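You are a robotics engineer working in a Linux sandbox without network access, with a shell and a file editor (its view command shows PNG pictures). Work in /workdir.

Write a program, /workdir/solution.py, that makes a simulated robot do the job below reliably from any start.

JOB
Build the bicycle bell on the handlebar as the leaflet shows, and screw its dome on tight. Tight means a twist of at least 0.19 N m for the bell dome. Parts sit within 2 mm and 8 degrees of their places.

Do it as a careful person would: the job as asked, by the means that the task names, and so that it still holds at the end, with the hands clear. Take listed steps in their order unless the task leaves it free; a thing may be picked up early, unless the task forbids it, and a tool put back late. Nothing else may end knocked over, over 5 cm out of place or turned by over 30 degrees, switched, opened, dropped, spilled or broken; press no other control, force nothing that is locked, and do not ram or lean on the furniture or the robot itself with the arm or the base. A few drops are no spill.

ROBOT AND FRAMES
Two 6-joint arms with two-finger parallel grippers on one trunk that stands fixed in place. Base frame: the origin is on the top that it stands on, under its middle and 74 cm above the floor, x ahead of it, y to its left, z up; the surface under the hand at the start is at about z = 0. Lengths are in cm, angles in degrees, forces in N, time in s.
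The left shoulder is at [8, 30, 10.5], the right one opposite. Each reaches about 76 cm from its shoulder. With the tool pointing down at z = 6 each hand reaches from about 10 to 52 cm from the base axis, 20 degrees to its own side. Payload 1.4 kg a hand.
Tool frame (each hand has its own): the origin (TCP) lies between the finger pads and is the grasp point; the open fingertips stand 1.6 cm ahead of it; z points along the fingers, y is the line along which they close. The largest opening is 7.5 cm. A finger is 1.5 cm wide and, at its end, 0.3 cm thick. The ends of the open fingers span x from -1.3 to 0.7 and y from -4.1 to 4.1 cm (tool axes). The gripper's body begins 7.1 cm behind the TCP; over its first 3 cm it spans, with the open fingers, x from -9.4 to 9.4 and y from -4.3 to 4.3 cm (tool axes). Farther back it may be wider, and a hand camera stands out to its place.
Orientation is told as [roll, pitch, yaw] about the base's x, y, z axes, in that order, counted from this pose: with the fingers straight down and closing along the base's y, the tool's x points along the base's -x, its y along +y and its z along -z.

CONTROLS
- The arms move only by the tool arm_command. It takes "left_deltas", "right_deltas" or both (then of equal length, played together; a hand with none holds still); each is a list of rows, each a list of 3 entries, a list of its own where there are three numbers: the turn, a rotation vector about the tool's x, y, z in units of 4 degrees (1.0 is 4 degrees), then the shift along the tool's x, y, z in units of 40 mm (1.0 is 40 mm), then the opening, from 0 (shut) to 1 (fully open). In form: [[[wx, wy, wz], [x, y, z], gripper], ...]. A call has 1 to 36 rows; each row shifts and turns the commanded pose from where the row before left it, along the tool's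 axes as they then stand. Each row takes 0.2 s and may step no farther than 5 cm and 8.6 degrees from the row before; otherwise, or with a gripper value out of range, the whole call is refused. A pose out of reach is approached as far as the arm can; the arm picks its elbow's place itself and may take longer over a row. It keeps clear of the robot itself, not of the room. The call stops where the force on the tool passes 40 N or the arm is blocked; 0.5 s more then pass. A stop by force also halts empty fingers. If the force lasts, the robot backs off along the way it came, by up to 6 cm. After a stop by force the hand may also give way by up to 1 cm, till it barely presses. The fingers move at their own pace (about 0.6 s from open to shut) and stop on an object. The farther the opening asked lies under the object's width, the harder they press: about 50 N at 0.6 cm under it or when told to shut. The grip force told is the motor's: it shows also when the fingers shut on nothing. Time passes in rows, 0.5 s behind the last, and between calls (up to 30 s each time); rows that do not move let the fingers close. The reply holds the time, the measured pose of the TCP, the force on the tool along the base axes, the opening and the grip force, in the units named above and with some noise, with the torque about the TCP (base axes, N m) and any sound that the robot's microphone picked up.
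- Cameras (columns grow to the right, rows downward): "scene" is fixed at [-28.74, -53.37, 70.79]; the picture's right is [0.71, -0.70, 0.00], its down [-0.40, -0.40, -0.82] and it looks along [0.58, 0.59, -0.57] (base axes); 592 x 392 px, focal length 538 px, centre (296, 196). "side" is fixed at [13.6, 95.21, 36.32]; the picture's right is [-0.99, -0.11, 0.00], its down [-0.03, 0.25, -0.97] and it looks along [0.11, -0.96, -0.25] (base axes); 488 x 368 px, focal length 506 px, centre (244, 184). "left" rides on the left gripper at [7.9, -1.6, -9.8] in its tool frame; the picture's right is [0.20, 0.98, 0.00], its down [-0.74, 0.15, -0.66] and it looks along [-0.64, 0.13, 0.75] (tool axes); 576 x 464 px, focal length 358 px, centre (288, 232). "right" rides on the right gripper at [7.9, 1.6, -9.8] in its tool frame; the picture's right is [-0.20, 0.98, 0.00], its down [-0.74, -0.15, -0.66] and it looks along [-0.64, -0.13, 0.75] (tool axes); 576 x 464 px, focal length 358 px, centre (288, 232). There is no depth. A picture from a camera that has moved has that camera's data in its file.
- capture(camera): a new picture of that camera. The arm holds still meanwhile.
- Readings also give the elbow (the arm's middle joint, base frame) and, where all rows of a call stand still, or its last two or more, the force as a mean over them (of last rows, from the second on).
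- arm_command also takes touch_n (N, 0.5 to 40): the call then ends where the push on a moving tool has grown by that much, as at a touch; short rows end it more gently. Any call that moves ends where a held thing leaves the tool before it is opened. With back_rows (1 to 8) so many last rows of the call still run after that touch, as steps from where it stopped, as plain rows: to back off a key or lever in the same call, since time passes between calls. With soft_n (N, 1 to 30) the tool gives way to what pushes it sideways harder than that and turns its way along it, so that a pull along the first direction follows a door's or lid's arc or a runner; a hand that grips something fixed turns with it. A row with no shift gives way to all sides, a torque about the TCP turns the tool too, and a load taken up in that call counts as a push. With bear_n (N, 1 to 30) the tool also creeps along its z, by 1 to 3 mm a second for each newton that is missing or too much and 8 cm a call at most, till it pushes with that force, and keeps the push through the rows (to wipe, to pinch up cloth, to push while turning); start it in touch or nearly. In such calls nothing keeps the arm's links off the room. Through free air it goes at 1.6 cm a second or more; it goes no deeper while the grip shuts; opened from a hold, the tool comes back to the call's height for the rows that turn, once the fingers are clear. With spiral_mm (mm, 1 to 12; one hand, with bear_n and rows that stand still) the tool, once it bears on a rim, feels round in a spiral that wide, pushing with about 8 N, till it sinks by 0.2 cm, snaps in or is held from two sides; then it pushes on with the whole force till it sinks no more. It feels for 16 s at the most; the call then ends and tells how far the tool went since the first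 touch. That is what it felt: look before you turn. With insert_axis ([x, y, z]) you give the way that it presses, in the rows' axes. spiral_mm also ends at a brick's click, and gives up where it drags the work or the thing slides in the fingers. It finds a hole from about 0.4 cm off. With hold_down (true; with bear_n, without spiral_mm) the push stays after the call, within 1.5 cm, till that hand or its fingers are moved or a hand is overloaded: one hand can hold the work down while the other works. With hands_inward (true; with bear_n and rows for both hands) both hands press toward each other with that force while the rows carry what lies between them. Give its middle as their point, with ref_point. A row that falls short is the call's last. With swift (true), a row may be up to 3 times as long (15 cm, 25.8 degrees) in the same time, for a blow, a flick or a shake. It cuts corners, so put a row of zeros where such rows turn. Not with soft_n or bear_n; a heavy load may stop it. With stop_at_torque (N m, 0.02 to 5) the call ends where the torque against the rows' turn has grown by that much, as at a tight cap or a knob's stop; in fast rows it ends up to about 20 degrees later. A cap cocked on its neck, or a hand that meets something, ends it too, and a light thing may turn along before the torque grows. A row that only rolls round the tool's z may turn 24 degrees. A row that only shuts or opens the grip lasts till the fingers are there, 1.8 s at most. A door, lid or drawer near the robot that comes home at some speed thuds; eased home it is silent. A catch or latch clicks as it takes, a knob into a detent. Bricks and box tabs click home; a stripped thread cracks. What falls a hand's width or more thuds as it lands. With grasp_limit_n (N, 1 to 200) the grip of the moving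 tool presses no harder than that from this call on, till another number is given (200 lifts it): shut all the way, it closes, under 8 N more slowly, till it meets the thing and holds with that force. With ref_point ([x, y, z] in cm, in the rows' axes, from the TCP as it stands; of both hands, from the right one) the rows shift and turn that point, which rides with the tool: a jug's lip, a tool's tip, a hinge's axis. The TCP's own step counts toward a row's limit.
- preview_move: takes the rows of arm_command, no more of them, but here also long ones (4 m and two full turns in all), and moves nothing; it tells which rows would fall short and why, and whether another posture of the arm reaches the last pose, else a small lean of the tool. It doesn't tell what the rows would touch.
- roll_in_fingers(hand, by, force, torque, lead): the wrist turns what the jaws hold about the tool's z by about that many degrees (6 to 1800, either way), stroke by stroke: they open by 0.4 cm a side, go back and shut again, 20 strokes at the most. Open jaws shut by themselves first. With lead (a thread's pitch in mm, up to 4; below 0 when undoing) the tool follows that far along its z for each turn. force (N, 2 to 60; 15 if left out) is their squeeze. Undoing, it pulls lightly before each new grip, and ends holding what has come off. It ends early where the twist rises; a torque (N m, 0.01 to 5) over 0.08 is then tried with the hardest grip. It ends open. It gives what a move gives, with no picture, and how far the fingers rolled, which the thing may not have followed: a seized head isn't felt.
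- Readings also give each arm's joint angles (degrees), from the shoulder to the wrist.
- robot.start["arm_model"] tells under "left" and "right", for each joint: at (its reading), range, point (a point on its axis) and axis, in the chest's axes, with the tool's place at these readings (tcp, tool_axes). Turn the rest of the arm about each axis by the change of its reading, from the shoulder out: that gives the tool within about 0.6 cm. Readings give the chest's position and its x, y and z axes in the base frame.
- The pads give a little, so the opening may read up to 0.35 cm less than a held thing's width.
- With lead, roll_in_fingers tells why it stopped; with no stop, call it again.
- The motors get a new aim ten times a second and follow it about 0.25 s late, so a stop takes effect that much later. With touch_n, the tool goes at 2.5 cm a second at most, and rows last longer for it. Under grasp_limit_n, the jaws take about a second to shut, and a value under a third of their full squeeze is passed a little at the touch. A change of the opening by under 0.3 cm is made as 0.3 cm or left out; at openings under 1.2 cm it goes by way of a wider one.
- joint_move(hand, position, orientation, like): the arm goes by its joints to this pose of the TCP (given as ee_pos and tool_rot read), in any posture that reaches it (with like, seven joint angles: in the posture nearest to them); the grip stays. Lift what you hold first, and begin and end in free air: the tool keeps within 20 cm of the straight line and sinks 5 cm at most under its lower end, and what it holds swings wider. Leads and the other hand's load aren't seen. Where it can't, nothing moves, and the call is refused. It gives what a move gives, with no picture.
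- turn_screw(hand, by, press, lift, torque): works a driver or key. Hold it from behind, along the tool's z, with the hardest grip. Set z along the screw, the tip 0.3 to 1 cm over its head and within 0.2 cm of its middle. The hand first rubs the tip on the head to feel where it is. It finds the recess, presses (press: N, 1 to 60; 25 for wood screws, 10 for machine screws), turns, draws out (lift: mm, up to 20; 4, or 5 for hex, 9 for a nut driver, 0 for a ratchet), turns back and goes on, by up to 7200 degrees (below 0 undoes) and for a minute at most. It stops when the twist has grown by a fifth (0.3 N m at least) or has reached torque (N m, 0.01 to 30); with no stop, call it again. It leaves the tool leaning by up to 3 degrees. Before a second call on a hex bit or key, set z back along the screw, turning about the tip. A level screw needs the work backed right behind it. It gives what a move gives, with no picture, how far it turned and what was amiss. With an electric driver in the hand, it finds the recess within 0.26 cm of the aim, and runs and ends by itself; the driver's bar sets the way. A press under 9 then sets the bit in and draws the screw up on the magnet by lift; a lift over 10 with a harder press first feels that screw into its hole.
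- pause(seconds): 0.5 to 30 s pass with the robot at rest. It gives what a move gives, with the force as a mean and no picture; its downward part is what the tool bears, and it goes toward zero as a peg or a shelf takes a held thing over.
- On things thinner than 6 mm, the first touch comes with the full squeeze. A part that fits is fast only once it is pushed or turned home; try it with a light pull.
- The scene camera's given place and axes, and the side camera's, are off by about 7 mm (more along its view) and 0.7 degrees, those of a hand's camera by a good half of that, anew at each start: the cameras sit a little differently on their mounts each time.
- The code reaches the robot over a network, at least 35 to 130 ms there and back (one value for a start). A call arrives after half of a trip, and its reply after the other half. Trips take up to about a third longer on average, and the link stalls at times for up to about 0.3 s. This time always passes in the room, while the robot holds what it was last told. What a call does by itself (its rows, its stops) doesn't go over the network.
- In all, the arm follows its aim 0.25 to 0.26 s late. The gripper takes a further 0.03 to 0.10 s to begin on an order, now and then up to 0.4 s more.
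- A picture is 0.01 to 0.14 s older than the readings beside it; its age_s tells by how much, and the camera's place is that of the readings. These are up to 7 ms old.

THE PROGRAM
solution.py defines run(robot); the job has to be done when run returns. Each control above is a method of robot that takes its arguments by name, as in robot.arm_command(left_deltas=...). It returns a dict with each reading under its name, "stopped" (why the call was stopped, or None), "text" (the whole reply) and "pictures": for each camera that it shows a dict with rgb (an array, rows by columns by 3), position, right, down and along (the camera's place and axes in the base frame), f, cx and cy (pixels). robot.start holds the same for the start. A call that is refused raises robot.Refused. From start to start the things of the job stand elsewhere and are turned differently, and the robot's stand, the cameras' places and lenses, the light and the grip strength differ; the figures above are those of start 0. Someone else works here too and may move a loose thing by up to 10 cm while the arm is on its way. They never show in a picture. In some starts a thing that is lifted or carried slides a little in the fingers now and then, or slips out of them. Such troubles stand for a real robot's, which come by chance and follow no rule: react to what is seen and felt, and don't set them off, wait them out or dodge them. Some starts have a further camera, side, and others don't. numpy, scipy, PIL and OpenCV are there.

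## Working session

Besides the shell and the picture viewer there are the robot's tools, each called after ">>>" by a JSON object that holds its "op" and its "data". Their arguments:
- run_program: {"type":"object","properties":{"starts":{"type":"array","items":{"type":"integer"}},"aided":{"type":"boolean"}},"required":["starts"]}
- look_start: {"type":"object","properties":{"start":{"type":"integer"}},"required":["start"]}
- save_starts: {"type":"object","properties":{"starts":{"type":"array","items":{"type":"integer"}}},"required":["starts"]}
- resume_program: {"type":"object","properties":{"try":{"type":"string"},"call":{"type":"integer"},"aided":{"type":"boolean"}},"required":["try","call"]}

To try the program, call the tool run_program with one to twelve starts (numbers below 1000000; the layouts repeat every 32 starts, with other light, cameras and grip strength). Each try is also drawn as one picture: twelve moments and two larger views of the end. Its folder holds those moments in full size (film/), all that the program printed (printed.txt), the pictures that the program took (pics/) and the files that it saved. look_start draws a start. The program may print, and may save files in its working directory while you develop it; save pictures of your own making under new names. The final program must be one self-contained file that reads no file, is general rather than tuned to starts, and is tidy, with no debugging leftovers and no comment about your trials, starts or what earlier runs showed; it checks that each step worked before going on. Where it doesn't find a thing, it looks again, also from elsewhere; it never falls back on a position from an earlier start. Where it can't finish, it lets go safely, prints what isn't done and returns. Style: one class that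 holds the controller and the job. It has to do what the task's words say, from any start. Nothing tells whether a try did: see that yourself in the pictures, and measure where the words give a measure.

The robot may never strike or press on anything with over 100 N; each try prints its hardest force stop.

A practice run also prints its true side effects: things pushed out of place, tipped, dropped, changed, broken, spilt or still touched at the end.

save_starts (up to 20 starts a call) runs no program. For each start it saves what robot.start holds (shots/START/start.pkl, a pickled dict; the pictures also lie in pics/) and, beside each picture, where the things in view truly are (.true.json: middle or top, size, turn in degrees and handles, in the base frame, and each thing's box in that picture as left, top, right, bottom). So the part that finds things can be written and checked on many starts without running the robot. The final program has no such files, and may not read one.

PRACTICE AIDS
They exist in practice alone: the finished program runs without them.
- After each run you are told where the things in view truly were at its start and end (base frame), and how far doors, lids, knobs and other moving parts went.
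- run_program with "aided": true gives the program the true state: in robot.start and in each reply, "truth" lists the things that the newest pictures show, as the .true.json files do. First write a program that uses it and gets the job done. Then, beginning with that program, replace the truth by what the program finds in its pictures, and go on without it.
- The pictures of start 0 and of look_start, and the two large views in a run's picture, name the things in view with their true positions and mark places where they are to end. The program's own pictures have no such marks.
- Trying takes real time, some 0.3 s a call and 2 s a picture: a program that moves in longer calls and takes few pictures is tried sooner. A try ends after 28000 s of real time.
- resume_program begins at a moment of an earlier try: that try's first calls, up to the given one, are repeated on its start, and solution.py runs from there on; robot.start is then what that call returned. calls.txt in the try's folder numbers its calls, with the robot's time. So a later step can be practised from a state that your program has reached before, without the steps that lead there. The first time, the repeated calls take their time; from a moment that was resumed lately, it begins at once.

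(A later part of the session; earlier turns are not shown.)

View /tmp/a.png

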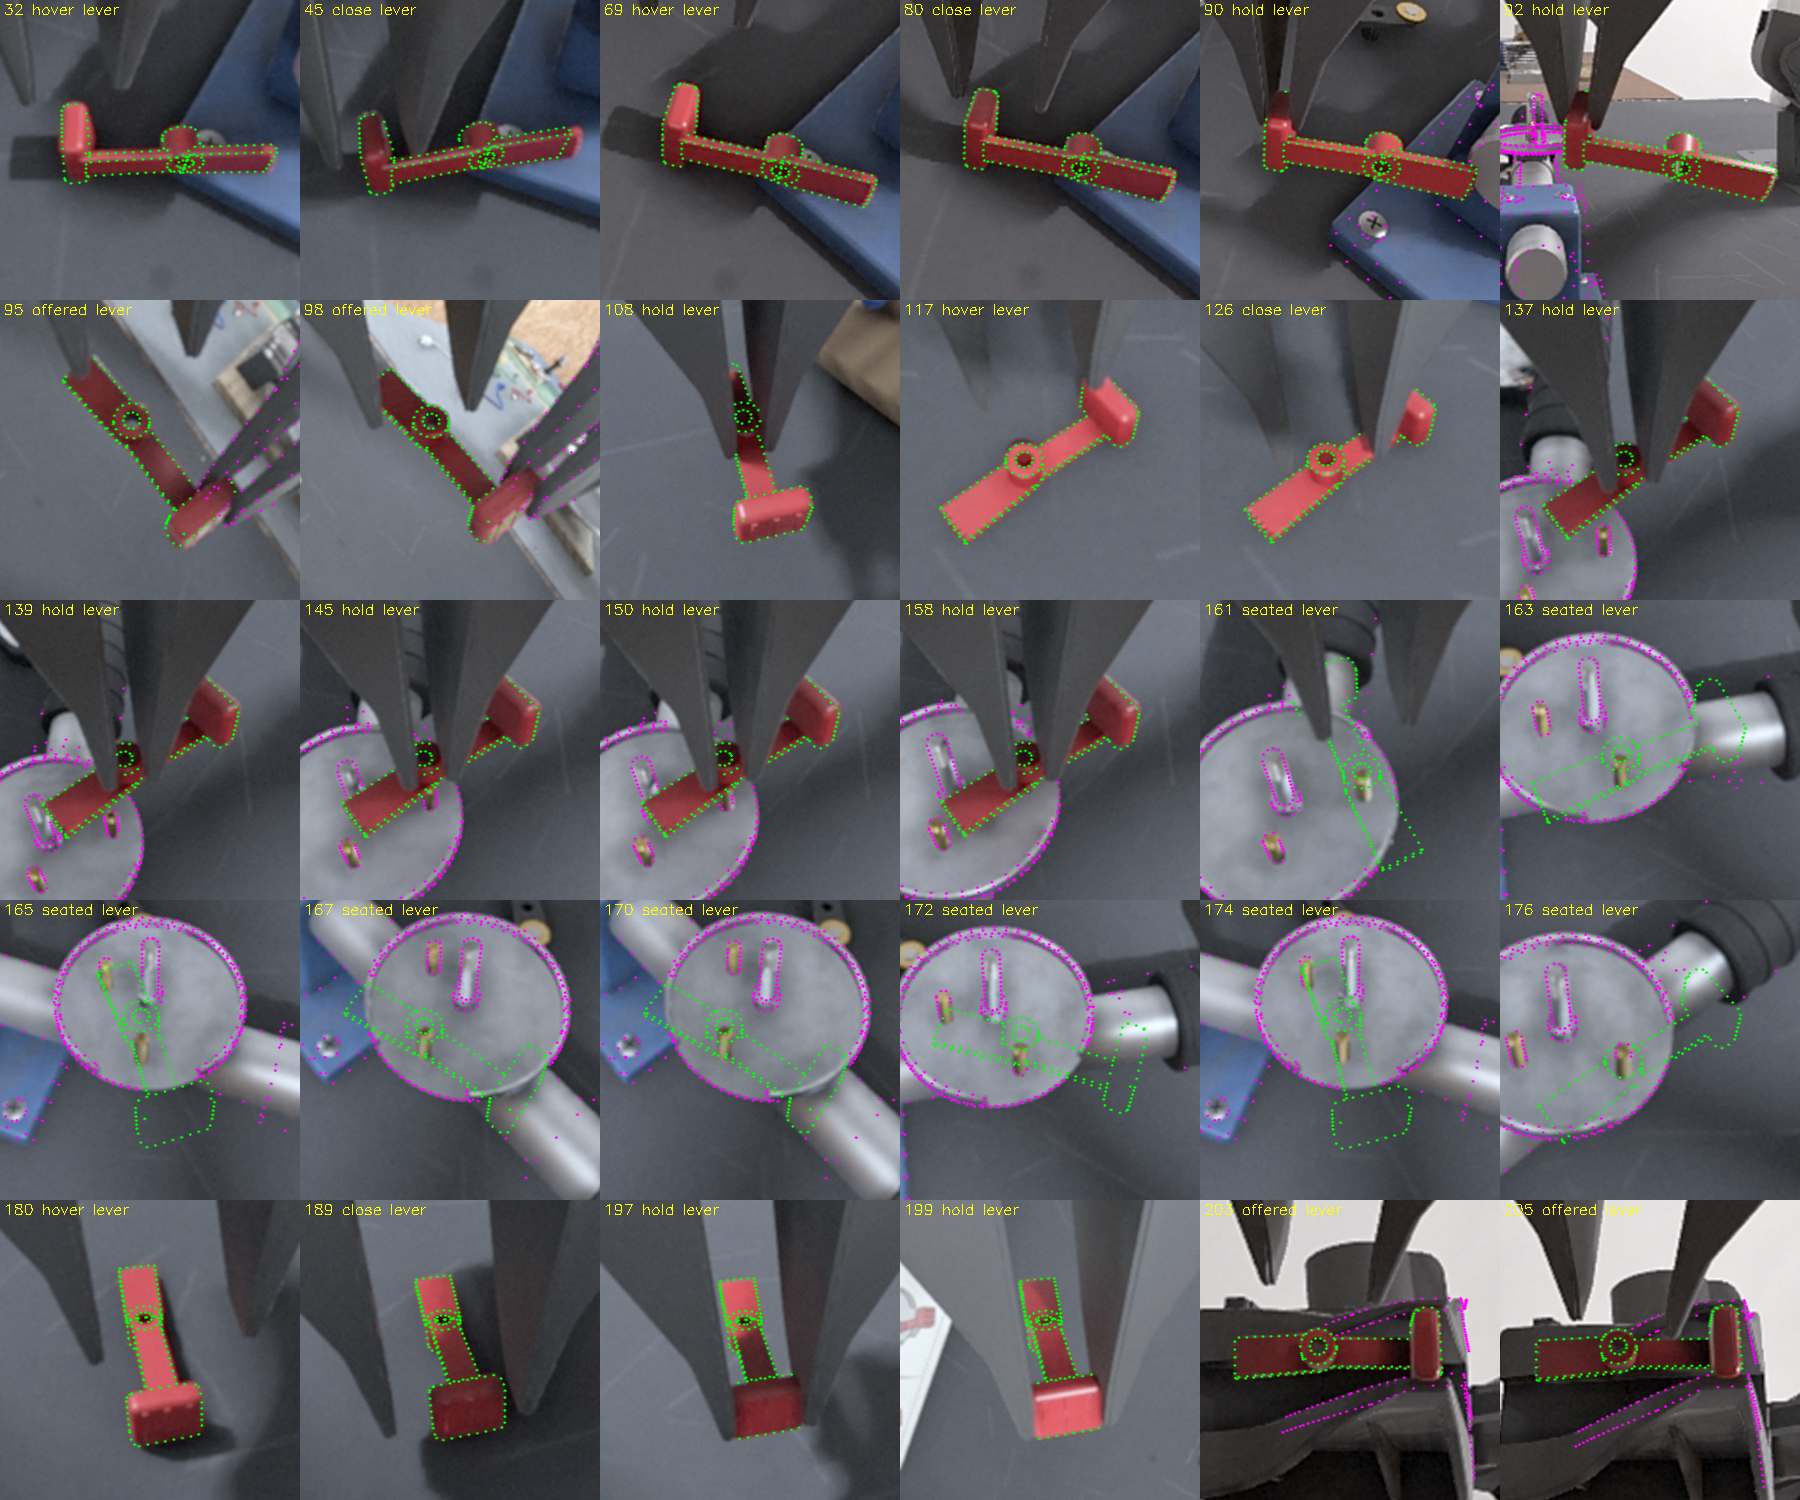

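```bash
cd /workdir/runs; grep -v "rests\|anchor\|line up\|hold \|lower\|touch\| off\|true\|stroke" 032_start55/log.txt | cut -c1-170 | sed 's/  */ /g' | sed -n '62,200p'; echo; grep -v "rests\|anchor\|line up\|lower\|touch\| off\|true\|stroke" 032_start32/log.txt | cut -c1-200 | sed 's/  */ /g' | sed -n '/plan striker/,/plan dome/p'; for d in 032*; do grep -A4 " off" $d/log.txt | grep " hold " | sed 's/\[.*\]//' | awk '{printf "%s %s/%s/%s; ",$4,$7,$9,$11}'; echo; done
```

```text
 461.9 #315 home? [-0.45 0.27 0.43 -0.08 -0.14 -0.91]
 477.9 #336 home? [ 0.24 0.4 0.07 -0.14 0.06 -1.11]
 493.4 #356 moved? 0.72 [-0.07 -2.49 0.22 -0.46 0.02 0.61]
 493.4 #356 home? [-1.48 -1.91 0.4 0.43 -0.33 0.48]
 519.0 #388 home? [-1.49 0.16 0.33 -0.18 -0.36 -0.7 ]
 521.7 #390 TROUBLE the right hand is caught on something
 540.6 #404 plan lever right stop 1 total 0.54 efforts 0.09 0.45 pick [ 0. -0. 90.07 19.01 -8.46 1.98] put [ 0. 0. -77.75 28.67 -16.58 9.28] w 0.89
 545.7 #406 hover lever [ 0.68 0.71 2.55 1.46 0.29 -0.01 -0. 0.02] 0.96 [ 0.86 0.36 -2.55 -0.47 0.41 0.09]
 554.2 #414 close lever [0.51 0.57] 0.82 [ 0.06 0.42 0.29 0.02 -0.3 -0. ]
 560.2 #421 grip 0.72 56.0
 568.4 #425 moved? 0.57 [ 3.56 -0.8 14.31 -0.36 -0.02 0.43]
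 582.1 #442 home? [ 0.13 0.32 0.03 -0.09 0.06 -0.85]
 584.3 #445 moved? 0.57 [ 1.56 1.84 0.75 -0.25 -0.04 0.38]
 593.2 #457 home? [ 0.16 0.23 0.07 0.08 -0.11 -0.95]
 595.4 #460 moved? 0.59 [ 0.53 0.64 0.29 -0.21 -0.04 0.31]
 605.5 #473 home? [ 0.38 0.09 -0.03 0.07 -0.1 -0.9 ]
 610.3 #479 moved? 0.57 [-0.12 -0.09 -0.3 -0.24 -0.05 0.35]
 625.4 #498 home? [ 0. 0.11 0.42 -0.18 0.16 0.24]
 628.7 #501 inspect lever 0.56 0.85 [ 2.68 -3.35 1.18 0.03 0.01 0.05]
 628.7 #501 plan gear right stop 1 total 0.48 efforts 0.16 0.32 pick [ -0. -0. 166.55 21.99 10.2 3.5 ] put [ 0. 0. 59.43 30.61 -14.73 9.2 ] w 1.86
 638.3 #503 hover gear [ 0.52 0.53 0.8 0.81 0.53 0.01 -0. 0.04] 1.0 [ 0.12 0.15 -0.24 -0.56 0.13 0.03]
 647.7 #512 close gear [0.6 0.61] 1.0 [-0.01 -0.09 -0.18 0.4 -0.19 0. ]
 652.1 #517 grip 1.71 39.1
 674.4 #540 home? [-0.07 -0.34 0.05 -0.02 0.01 0.08]
 677.4 #543 inspect gear 0.68 0.52 [-1.64 1.31 -0.26 -0. 0. -0.04]
 677.4 #543 plan bridge right stop 1 total 0.65 efforts 0.1 0.55 pick [-0. -0. 4.69 16.87 2.14 3.7 ] put [ -0. -0. 132.25 29.58 -15.61 9.8 ] w 3.52
 682.1 #545 hover bridge [ 0.83 0.86 0.87 -3.98 0.3 0.01 0. 0.02] 1.0 [ 0.2 -0.59 -0.53 -0.16 0.31 0.02]
 691.9 #555 close bridge [0.73 0.75] 1.0 [ 0.07 -0.11 0.43 -0.06 -0.07 -0. ]
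 698.6 #562 grip 3.38 55.7
 [563 arm_command] STOP stopped in row 5 (right hand): the held thing left the tool; the commanded pose is now the measured one []
 700.0 #563 TROUBLE stopped in row 5 (right hand): the held thing left the tool; the commanded pose is now the measured one
 711.5 #569 spotted bridge 0.82 1.0 [-1.78 -4.03 84.24 16.56 2.18 2.18]
 711.5 #569 plan bridge right stop 1 total 0.82 efforts 0.12 0.71 pick [ 0.2 3.99 -5.72 16.77 2.22 3.69] put [ -4.62 2.04 132.18 29.51 -15.53 9.79] w 3.52
 716.0 #571 hover bridge [ 0.81 0.82 -0.48 -3.27 -0.02 0.02 -0. 0. ] 1.0 [-0.02 -0.47 -0.71 0.07 0.11 0.02]
 727.2 #583 close bridge [0.77 0.79] 1.0 [ 0.07 -0.12 0.69 -0.08 -0.03 -0. ]
 734.7 #592 grip 3.38 45.6
 764.9 #625 home? [-0.32 0.48 0.15 0.03 -0.1 0.06]
 768.3 #628 inspect bridge 0.7 0.76 [-1.64 2.33 0.2 0.01 0.01 -0.02]
 768.3 #629 inspect lever 0.5 0.45 [ 0.69 -2.03 2.62 0.01 0.02 -0.14]
 768.3 #629 plan striker right stop 1 total 0.49 efforts 0.26 0.22 pick [ 5. -1.66 143.1 38.18 -12.12 2.49] put [ -0.02 -4. -0.57 30.54 -16.14 10.19] w 4.29
 773.4 #631 hover striker [ 0.66 0.66 0.2 1.63 0.54 -0.03 -0. 0.02] 1.0 [ 0.33 0.57 -2.76 0.31 -0.35 0.14]
 786.2 #642 close striker [0.48 0.51] 0.96 [ 0.57 0.01 2.5 -0.26 0.24 0. ]
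 794.4 #651 grip 4.1 55.4
 825.7 #685 home? [-0.02 0.25 -0.33 -0.02 -0.02 -0.04]
 829.1 #688 inspect striker 0.57 0.92 [ 0.63 -1.88 0.56 -0.01 -0. 0.01]
 829.1 #688 plan dome right stop 1 total 0.3 efforts 0.09 0.21 pick [ 0. 0. -66.21 34.11 -31.82 2. ] put [ 0. 0. -60.57 30.59 -16.19 10.1 ] w 5.76
 829.1 #688 tight route [-2.53 -2.34 -0.72 -0.66 -0.66 -0.65]
 837.0 #690 hover dome [ 0. 0. -4.87 -6.94 7.15 -0.05 0.5 -0.59] 0.88 [ 0.12 0.2 -2.18 0.28 -0.69 -0.05]
 837.0 #690 spotted dome 0.35 0.82 [ -1.44 0.37 -1.75 39.71 -33.85 -0.37]
 837.0 #690 plan dome right stop 1 total 0.3 efforts 0.09 0.21 pick [ -0. 0. 88.25 39.56 -33.59 2. ] put [ 0. 0. -60.57 30.59 -16.19 10.1 ] w 5.76
 845.6 #692 hover dome [ 0.41 0.41 0.19 0.21 0.01 -0. 0.01 -0.01] 1.0 [ 1.59 0.87 1.92 0.1 -0.1 -0.23]
 854.5 #701 close dome [0.51 0.52] 1.0 [-1.03 0.1 0.64 -0.04 -0.17 -0.01]
 861.2 #709 grip 5.66 47.6
 892.7 #740 start [-0.09 -0. 0.11] [0.8, 0.4, 9.6] [0.17, 0.31, 0.03]
 899.1 #748 fast 8 0.17 -8.5
 [779 arm_command] stopped in row 23 (right hand): the torque grew by the amount asked; the commanded pose is now the measured one []
1035.5 #797 twists [0. 0.1 0.24 0.17 0.24 0.31 0.28 0.24 0.31 0.27 0.28 0.27 0.27 0.42 0.43]
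1038.1 #800 inspect lever 0.53 0.36 [ 1.36 -0.64 2.05 0.01 0.01 -0.3 ]

 215.0 #165 plan striker left stop 0 total 5.15 efforts 0.08 0.08 pick [ 0. -0. -158.95 22.95 1.01 2.49] put [ 0. -0. -158.95 22.95 1.01 2.49] w 0.78
 229.1 #168 hover striker [ 0.44 0.46 0.15 0.44 -0.25 0.07 0.04 0.14] 1.0 [-1.05 0.56 -0.98 0.05 0.17 0.28]
 243.2 #179 close striker [0.52 0.52] 0.93 [-0.33 0.19 -0.1 0.18 0.09 0. ]
 248.3 #185 grip 0.68 50.2
 249.9 #187 hold striker [0.45 0.48] [ 0.31 -0.13 0.51 -0.02 -0.02 0. ] TRUE dz -0.00 free 0.22 tilt 178
 249.9 #187 meeting 3 6.99 [30.97 -3.03 20.37] ('left', array([ 0. , -1. , -0.2]), array([-1., -0., 0.])) ('right', array([0.1, 1. , 0.1]), array([ 0.7, -0. , -0.7])) 1.16
 260.2 #190 hold striker [0.42 0.43] [ 0.01 -0.42 0.03 0. 0.01 -0. ] TRUE dz 0.05 free -0.06 tilt 102
 269.0 #194 partner 0.52 0.69 [ 0.47 -0.28 -0.93 -0.13 -0.21 -0.15]
 271.1 #197 partner 0.48 0.71 [ 0.88 -0.78 -0. -0.07 -0.33 -0.23]
 273.6 #200 grip 1.1 37.6
 [201 arm_command] STOP stopped in row 1 (right hand): the held thing left the tool; the commanded pose is now the measured one []
 287.7 #205 hold striker [0. 0.] [-0.03 0.32 -0.62 -0.09 -0.01 -0. ] TRUE dz -3.72 free 0.02 tilt 180
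 287.7 #205 moved? 0.01 [-1.68 30.84 3.76 -0.07 0. 0. ]
 299.0 #217 plan striker right stop 1 total 0.38 efforts 0.1 0.28 pick [ 4.72 -1.94 135.23 15.96 -7.09 2.49] put [ 0. -4. 0.11 29.82 -5.94 10.19] w 4.29
 303.0 #219 hover striker [0. 0. 0.96 0.95 1.27 0.01 0.02 0.01] 1.0 [ 0.01 0.04 -4.54 -0.84 -0.38 -0. ]
 303.0 #219 TROUBLE the striker is no longer where it was
 357.8 #239 spotted striker 0.59 0.73 [-164.58 63.88 2.6 37.48 1.65 1.4 ]
 357.8 #239 plan striker left stop 0 total 5.24 efforts 0.17 0.17 pick [ -3.7 -9.54 -42.31 37.35 1.73 2.48] put [ -3.7 -9.54 -42.31 37.35 1.73 2.48] w 0.78
 370.1 #242 hover striker [ 0.41 0.4 -1.06 -1.13 -0.09 -0.02 0.02 0.04] 1.0 [-0.25 -0.3 -0.33 -0.08 -0.19 0.06]
 380.8 #253 close striker [0.4 0.41] 0.96 [ 0.25 -0.27 0.87 0.01 -0.1 0. ]
 388.4 #262 grip 0.7 50.1
 390.2 #264 hold striker [0.51 0.51] [-0.16 -0.87 -0.24 0.02 0.01 -0. ] TRUE dz -0.05 free 0.10 tilt 178
 390.2 #264 meeting 2 7.73 [30.97 -3.03 20.37] ('left', array([ 0.1, -0.9, -0.3]), array([-0.7, -0.3, 0.6])) ('right', array([0.1, 1. , 0.1]), array([ 0.7, -0. , -0.7])) 1.16
 397.2 #266 hold striker [0.48 0.48] [-0.05 -0.28 -0.45 0.02 0.02 -0. ] TRUE dz 0.09 free 0.03 tilt 101
 406.5 #270 partner 0.56 0.66 [-0.1 0.01 -0.41 -0.19 -0.01 -0.11]
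 408.7 #273 partner 0.6 0.61 [ 0.33 0.4 0.43 -0.02 0.11 0.11]
 411.4 #276 grip 1.18 46.7
 425.9 #281 hold striker [0.73 0.73] [0.1 1.33 0.12 0.12 0.02 0.01] TRUE dz -0.44 free -0.16 tilt 1
 433.9 #289 plan striker right stop 1 total 0.39 efforts 0.13 0.26 pick [ 9.43 -3.9 134.79 16.03 -7.07 2.49] put [ 0.01 -8. 0.11 29.73 -5.94 10.19] w 4.29
 438.7 #291 hover striker [ 0.61 0.59 2.21 1.12 -0.62 -0.03 0.05 -0.02] 1.0 [ 0.52 0.07 -0.3 0.26 0.21 0.19]
 451.1 #301 close striker [0.55 0.61] 1.0 [ 0.75 0.41 0.35 -0.19 0.04 0.01]
 457.6 #309 grip 4.13 49.5
 466.9 #313 hold striker [0.62 0.63] [ 0. -1.39 0.68 0.04 -0. -0. ] TRUE dz -0.04 free 0.06 tilt 1
 470.4 #318 hold striker [0.62 0.62] [ 0.02 -0.47 -0.07 -0.01 -0. -0. ] TRUE dz -0.02 free 0.05 tilt 1
 472.4 #321 hold striker [0.63 0.63] [-0.03 -0.34 -0.02 -0. 0. -0. ] TRUE dz -0.02 free 0.06 tilt 1
 477.6 #328 hold striker [0.65 0.65] [-0.07 -0.54 -0.1 -0. -0. -0. ] TRUE dz -0.01 free 0.07 tilt 2
 477.6 #328 home? [-0.13 0.48 -0.03 0.11 -0.08 -2.21]
 481.2 #333 hold striker [0.64 0.65] [-0.2 0.31 -0.15 0.01 0. 0. ] TRUE dz -0.08 free -0.01 tilt 2
 493.4 #349 hold striker [0.68 0.68] [-0.01 -1.51 0.05 0. -0. -0. ] TRUE dz -0.07 free 0.12 tilt 2
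 493.4 #349 home? [-0.18 1.54 0.02 -0.08 0.02 -0.03]
 496.3 #352 inspect striker 0.73 0.93 [ 0.13 -2.78 0.16 0. 0. 0.13]
 496.3 #352 plan dome right stop 1 total 0.33 efforts 0.09 0.24 pick [ -0. 0. 7.41 22.06 -19.81 2. ] put [ 0. 0. 150.11 29.79 -5.91 10.1 ] w 5.76
lever -0.11/-0.02/0; gear -0.01/0.21/1; bridge -0.03/-0.24/1; striker -0.00/0.22/178; striker 0.05/-0.06/102; striker -3.72/0.02/180; striker -0.05/0.10/178; striker 0.09/0.03/101; striker -0.44/-0.16/1; striker -0.04/0.06/1; dome -0.15/-0.10/0; 
lever -0.21/0.22/90; lever 0.19/0.00/45; lever -0.11/0.07/1; lever -0.17/-0.17/0; gear 0.02/0.21/3; bridge 0.28/0.25/1; 
lever 0.19/0.14/90; lever -0.07/0.01/59; lever 0.42/0.42/3; lever -0.16/-0.55/0; lever -0.41/-0.27/167; lever -0.16/-0.03/106; lever -0.47/-0.10/0; lever -0.23/-0.37/1; lever -0.22/-0.45/1; gear -0.02/0.20/2; bridge -0.01/-0.13/1; striker -0.06/0.03/0; dome 0.08/-0.16/0; 
```

```bash
cd /workdir; ls dev; wc -l dev/p*.py solution.py; ls runs | tail -20
```

```text
__pycache__
a1.pkl
a1.py
bak029
base.pkl
base.py
base2.pkl
big0.pkl
big1.pkl
build.py
cal
calls.py
crops.py
data.py
e_dome.py
e_dome2.py
e_meet.py
e_res.py
e_survey.py
e_touch.py
ed.py
f2.py
f3.py
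fitshapes.py
geo.py
h1.py
h2.py
kin.py
l1.py
lib.py
logged.py
m1.py
m_base.py
m_base2.py
m_dome.py
m_fing.py
m_fing2.py
m_parts.py
m_scene.py
m_scene2.py
matches.pkl
mont.py
mounts.pkl
o.txt
o0.txt
o1.txt
p1_geometry.py
p2_shapes.py
p3_vision.py
p4_arm.py
p5_job.py
par.sh
py
res.sh
scene.pkl
scene2.pkl
seats.sh
sfm.py
shape.py
shw.py
t1.py
t10.py
t11.py
t12.py
t13.py
t2.py
t3.py
t4.py
t5.py
t5b.py
t6.py
t7.py
t8.py
t9.py
truth.py
v1.py
v2.py
v3.py
v4.py
v8.py
v9.py
w1.py
w2.py
w3.py
w4.py
w5.py
walk34.pkl
walk43.pkl
walk59.pkl
   138 dev/p1_geometry.py
   119 dev/p2_shapes.py
   231 dev/p3_vision.py
   163 dev/p4_arm.py
   971 dev/p5_job.py
  1622 solution.py
  3244 total
026_start59
027_start65
027_start66
027_start67
027_start68
027_start69
027_start70
028_start66
028_start67
028_start68
028_start69
029_start67
029_start68
029_start72
029_start74
030_start0
031_start0
032_start32
032_start41
032_start55
```

```bash
cd /workdir/dev; cat p1_geometry.py p2_shapes.py
```

```text
"""Builds the bicycle bell: lever, gear, bridge and striker go on their pins, then the dome is screwed on.

Lengths are in cm, angles in degrees, poses are 4x4 matrices in the base frame unless told otherwise.
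Things are found and measured by fitting the edges of simple solid models to the hand cameras' pictures.
"""
from itertools import product
from types import SimpleNamespace as NS

import cv2
import numpy as np
from numpy.linalg import inv, norm
from scipy.optimize import least_squares
from scipy.spatial.transform import Rotation

# ---------------------------------------------------------------------------------------------- poses

X, Y, Z = np.eye(3)


def unit(v):
    return v / np.maximum(norm(v, axis=-1, keepdims=True), 1e-12)


def pose(turn=(0, 0, 0), shift=(0, 0, 0)):
    """The pose with this rotation vector and shift; both may be stacked."""
    turn, shift = np.broadcast_arrays(np.array(turn, float), np.array(shift, float))
    T = np.zeros(turn.shape[:-1] + (4, 4))
    T[..., :3, :3] = Rotation.from_rotvec(turn.reshape(-1, 3), degrees=True).as_matrix().reshape(turn.shape + (3,))
    T[..., :3, 3] = shift
    T[..., 3, 3] = 1
    return T


def twist(T):
    """The rotation vector and the shift of a pose, as six numbers."""
    turn = Rotation.from_matrix(T[..., :3, :3].reshape(-1, 3, 3)).as_rotvec(degrees=True)
    return np.concatenate([turn.reshape(T.shape[:-2] + (3,)), T[..., :3, 3]], -1)


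def nudged(T, step):
    """T turned about its own origin and shifted, both along the outer axes."""
    out = pose(step[..., :3]) @ T
    out[..., :3, 3] = T[..., :3, 3] + step[..., 3:]
    return out


def gap(goal, T):
    """The step that nudges T to the goal."""
    return np.concatenate([twist(goal @ inv(T))[..., :3], goal[..., :3, 3] - T[..., :3, 3]], -1)


def shifted(T, shift):
    return pose(shift=shift) @ T


def carry(T, points):
    points = np.asarray(points, float)
    moved = points @ np.swapaxes(T[..., :3, :3], -1, -2)
    return moved + (T[..., None, :3, 3] if points.ndim > 1 else T[..., :3, 3])


def angle(a, b):
    return np.degrees(np.arccos(np.clip((unit(a) * unit(b)).sum(-1), -1, 1)))


def heading(v):
    return np.degrees(np.arctan2(v[..., 1], v[..., 0]))


def wrap(degrees):
    return (degrees + 180) % 360 - 180


# --------------------------------------------------------------------------------------------- shapes

def arc(radius, start=0, end=360, count=20, at=(0, 0)):
    a = np.radians(np.linspace(start, end, count, endpoint=end - start < 360))
    return np.c_[np.cos(a), np.sin(a)] * radius + at


def oblong(x, y, corner=0., at=(0, 0)):
    """A rectangle of these half sizes with rounded corners."""
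    return np.concatenate([arc(max(corner, 1e-3), 90 * i, 90 * i + 90, 5 if corner > .2 else 2,
                               (sx * (x - corner + 1e-3), sy * (y - corner + 1e-3)))
                           for i, (sx, sy) in enumerate([(1, 1), (-1, 1), (-1, -1), (1, -1)])]) + at


def loft(layers, paint, T=np.eye(4), kind='solid', trust=1., step=.07):
    """A body through outlines at rising heights, with points strewn along its edges.

    A 'solid' is convex, hides what is behind it and is in the way; a 'hole', a 'trim' and a 'mirror' only show edges.
    """
    V = carry(T, [np.c_[outline, np.full(len(outline), z)] for outline, z in layers])
    W = np.roll(V, -1, 1)
    sides = unit(np.cross(W[1:] - V[:-1], V[1:] - W[:-1])) * (-1 if kind == 'hole' else 1)
    caps = np.array([-T[:3, 2], T[:3, 2]])
    faces = np.concatenate([np.broadcast_to(caps[0], V[:1].shape), sides, np.broadcast_to(caps[1], V[:1].shape)])

    def flat(*arrays):
        return np.concatenate([a.reshape(-1, 3) for a in arrays])

    starts, spans = flat(V, V[:-1]), flat(W - V, V[1:] - V[:-1])
    counts = np.ceil(norm(spans, axis=1) / step - .1).astype(int)
    edge = np.repeat(np.arange(len(counts)), counts)
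    share = np.concatenate([(np.arange(n) + .5) / n for n in counts if n])
    normals = flat(sides, caps)
    return NS(kind=kind, corners=flat(V), normals=normals, offsets=(normals * flat(V[:-1], V[[0, -1], 0])).sum(1),
              points=starts[edge] + spans[edge] * share[:, None], runs=spans[edge] / counts[edge, None],
              face_a=flat(faces[:-1], np.roll(sides, 1, 1))[edge], face_b=flat(faces[1:], sides)[edge],
              paint=np.full(len(edge), PAINTS.index(paint)), trust=np.full(len(edge), trust),
              hole=np.full(len(edge), kind == 'hole'), mirror=np.full(len(edge), kind == 'mirror'))


def prism(outline, low, high, paint, **options):
    return loft([(outline, low), (outline, high)], paint, **options)


def lathe(profile, paint, at=(0, 0), **options):
    return loft([(arc(r, count=36 if profile[0][0] > .9 else 16, at=at), z) for r, z in profile], paint, **options)


def disc(radius, low, high, paint, at=(0, 0), **options):
    return lathe([(radius, low), (radius, high)], paint, at, **options)


def bore(radius, low, high, at=(0, 0), **options):
    return disc(radius, low, high, 'plain', at, kind='hole', **options)


def shape(*bodies):
    whole = NS(solids=[b for b in bodies if b.kind == 'solid'])
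    for key in ('corners', 'points', 'runs', 'face_a', 'face_b', 'paint', 'trust', 'hole', 'mirror'):
        setattr(whole, key, np.concatenate([getattr(b, key) for b in bodies]))
    whole.crease = (whole.face_a * whole.face_b).sum(1) < .6
    return whole


PAINTS = ['plain', 'red', 'blue', 'brass', 'wood', 'ivory', 'bright']

TABLE_TO_FLOOR = 7.3  # height of the bell base's floor over the table
LEVER_PIN, GEAR_PIN, PIN_TOP, POST_TOP = np.array([-1.905, -.405]), np.array([0, 1.36]), 1.23, 2.7
PIN_LINE = heading(GEAR_PIN - LEVER_PIN)
STANDS = {'gear': (4, 3, 1.6), 'bridge': (3.5, 2.8, 2.)}  # where these parts are served, from the board's middle
BOARD_TOP = 1.2
DOME_RADIUS = 2.88
LEAFLET_LEAN = 28


def bell_shape():
    """The bell's base on its handlebar and bracket; the origin is the middle of its floor, y points to the bracket."""
    bracket, along_bar = pose(shift=[0, 8.55, 0]), pose([-90, 0, 0], [0, 0, -2.23])
    rim = np.r_[arc(2.81, -134, 166, 40), arc(2.69, 166, -134, 40)]
    return shape(
        disc(2.81, -.1, 0, 'plain', trust=.5), prism(rim, 0, .33, 'plain', kind='trim', step=.15),
        *[lathe([(.18, 0), (.18, PIN_TOP - .07), (.11, PIN_TOP)], 'brass', at, trust=2.)
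          for at in (LEVER_PIN, GEAR_PIN)],
        disc(.36, 0, .4, 'plain'), lathe([(.23, .4), (.23, POST_TOP - .08), (.15, POST_TOP)], 'plain', trust=2.),
        prism(oblong(3, 5), -TABLE_TO_FLOOR, -6.47, 'blue', T=bracket, trust=.3, step=.25),
        prism(oblong(1.74, 1.83), -6.47, -.64, 'blue', T=bracket, trust=.3, step=.25),
        *[disc(.42, -6.47, -6.45, 'plain', (x, y), T=bracket, kind='trim', step=.2)
          for x, y in product((-2.33, 2.33), (-4.13, 4.13))],
        *[disc(.35, -.64, -.62, 'plain', (x, 0), T=bracket, kind='trim', step=.2) for x in (-1.2, 1.2)],
        disc(1.11, -4, 12.47, 'plain', T=along_bar, trust=.5, step=.25),
        disc(1.55, -15.5, -4, 'plain', T=along_bar, trust=.05, step=.5))


def lever_shape():
    """The origin is the bottom of the hub's hole, x points to the thumb pad."""
    bend = pose([0, 0, -4])
    pad = [(oblong(.294 - cut, .838 - cut, .12 - cut, (2.617, 0)), z)
           for cut, z in ((.08, .03), (0, .11), (0, 1.28), (.08, 1.36))]
    return shape(prism(np.array([(-2.13, -.505), (0, -.456), (0, .456), (-2.13, .505)]), 0, .2, 'red'),
                 prism(oblong(1.2, .35, at=(1.2, 0)), 0, .2, 'red', T=bend), loft(pad, 'red', T=bend),
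                 disc(.446, 0, .77, 'red'), bore(.209, 0, .77))


def striker_shape():
    weights = [body for x in (-1.52, 1.52) for body in (disc(.625, 1.23, 1.35, 'brass', (x, 0), trust=2.),
                                                        disc(.29, 1.35, 1.44, 'plain', (x, 0)))]
    return shape(prism(oblong(1.985, .58, .58), .96, 1.16, 'plain'), disc(.39, 0, .96, 'plain'),
                 bore(.255, 0, 1.16), *weights)


def dome_shape():
    def profile(count):
        return [(DOME_RADIUS, 0), *(arc(1, 0, 81, count) ** .74 * [DOME_RADIUS, 1.7] + [0, .87])]

    return shape(lathe(profile(4), 'plain', trust=0., step=1), lathe(profile(22), 'plain', kind='mirror', step=.25),
                 disc(.47, 2.53, 2.62, 'plain', trust=2.), bore(DOME_RADIUS - .14, 0, .87, step=.25))


def board_shape():
    stands = [disc(.55, BOARD_TOP, 1.6, 'plain', at, trust=0., step=1) for at in product((-3.7, 3.7), (-2.9, 2.9))]
    return shape(prism(oblong(7.5, 6.2), 0, BOARD_TOP, 'wood', step=.3), *stands)


def leaflet_shape():
    """Drawn a little too large; the origin is the middle of its front foot, x points away from the reader."""
    top = oblong(1.5, 23.5, at=(26.5 * np.tan(np.radians(LEAFLET_LEAN)), 0))
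    return shape(loft([(oblong(11, 23.5, at=(9.65, 0)), 0), (top, 27.5)], 'bright', step=9))


FINGER = np.array([(-7.1, -9.4, 2.4), (-5.8, -6.9, 2.2), (-4.2, -5.41, 1.77), (-2.9, -4.43, 1.3), (-1.6, -3.39, .81),
                   (-.6, -2.55, .56), (.2, -1.87, .48), (1, -1.09, .37), (1.6, -.44, .29)])  # z, far edge, thickness


def finger_shape(opening):
    """Both fingers and the palm in the tool frame, as they show; they touch a little farther out."""
    bodies = [prism(oblong(4.5, 5, at=(-4.1, 0)), -10, -7.1, 'plain', trust=0., step=9)]
    for side in (1, -1):
        layers = []
        for z, far, thick in FINGER:
            near, pad = .564 + .013 * (1.6 - z), opening / 2 - .012 + .047 * (1.6 - z)
            outline = np.array([(far, pad), (near, pad), (near, pad + thick), (far, pad + min(thick, .45))])
            layers.append(((outline * [1, side])[::side], z - .12))
        for pair in zip(layers, layers[1:]):
            body = loft(pair, 'plain', step=.12)
            body.trust *= (np.abs(unit(body.runs)[:, 2]) > .3) & (pair[0][1] > -4.5) | (body.points[:, 2] > 1.47)
            bodies.append(body)
    return shape(*bodies)


SHAPES = {
    'bell': bell_shape(), 'board': board_shape(), 'leaflet': leaflet_shape(), 'lever': lever_shape(),
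    'gear': shape(disc(.95, .5, .8, 'ivory'), disc(.39, 0, .5, 'plain', trust=.5), bore(.206, 0, .8, trust=3.)),
    'bridge': shape(prism(oblong(1.76, .46, .46), 0, .42, 'blue'), *[bore(.22, 0, .42, (x, 0)) for x in (-1.3, 1.3)]),
    'striker': striker_shape(), 'dome': dome_shape(),
}

# How a thing is spotted: the paint and the area of its patch, how far from the patch its anchor may be,
# the yaws that look different, the ways it may lie (roll and pitch), and how well its edges have to match.
UPRIGHT = (0, 0)
LOOKS = {
    'bell': NS(paint='blue', area=(12, 200), anchor=(0, 8.55, -4.3), span=3, yaws=360, rests=[UPRIGHT], match=.25),
    'board': NS(paint='wood', area=(50, 400), anchor=(0, 0, 1.2), span=4, yaws=180, rests=[UPRIGHT], match=.6),
    'lever': NS(paint='red', area=(1, 12), anchor=(.6, 0, .4), span=1, yaws=360,
                rests=[UPRIGHT, (90, -6), (-90, -2), (180, -12)], match=.5),
    'gear': NS(paint='ivory', area=(.6, 5), anchor=(0, 0, .7), span=.5, yaws=1,
               rests=[UPRIGHT, (42, 0), (90, 0), (180, 0)], match=.5),
    'bridge': NS(paint='blue', area=(.8, 7), anchor=(0, 0, .3), span=.7, yaws=180,
                 rests=[UPRIGHT, (90, 0)], match=.6),
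    'striker': NS(paint='brass', area=(.02, 3), anchor=(1.52, 0, 1.3), span=.8, yaws=360,
                  rests=[UPRIGHT, (0, 31), (79, 0), (180, 0)], match=.45),
    'dome': NS(paint='ivory', area=(2, 40), anchor=(0, 0, 1.5), span=1.8, yaws=1,
               rests=[UPRIGHT, (180, 0)], match=.3),
}


def lying(name, rest, floor=0.):
    """A thing's pose when it lies in this way on a floor of this height."""
    T = pose(Y * rest[1]) @ pose(X * rest[0])
    return shifted(T, Z * (floor - carry(T, SHAPES[name].corners)[:, 2].min()))


def in_hand(body):
    """A shape as it looks between the fingers, which shade its ivory and fill its mirror."""
    paint = np.where(body.paint == PAINTS.index('ivory'), 0, body.paint)
    return NS(**{**vars(body), 'paint': paint, 'mirror': np.zeros_like(body.mirror)})
```

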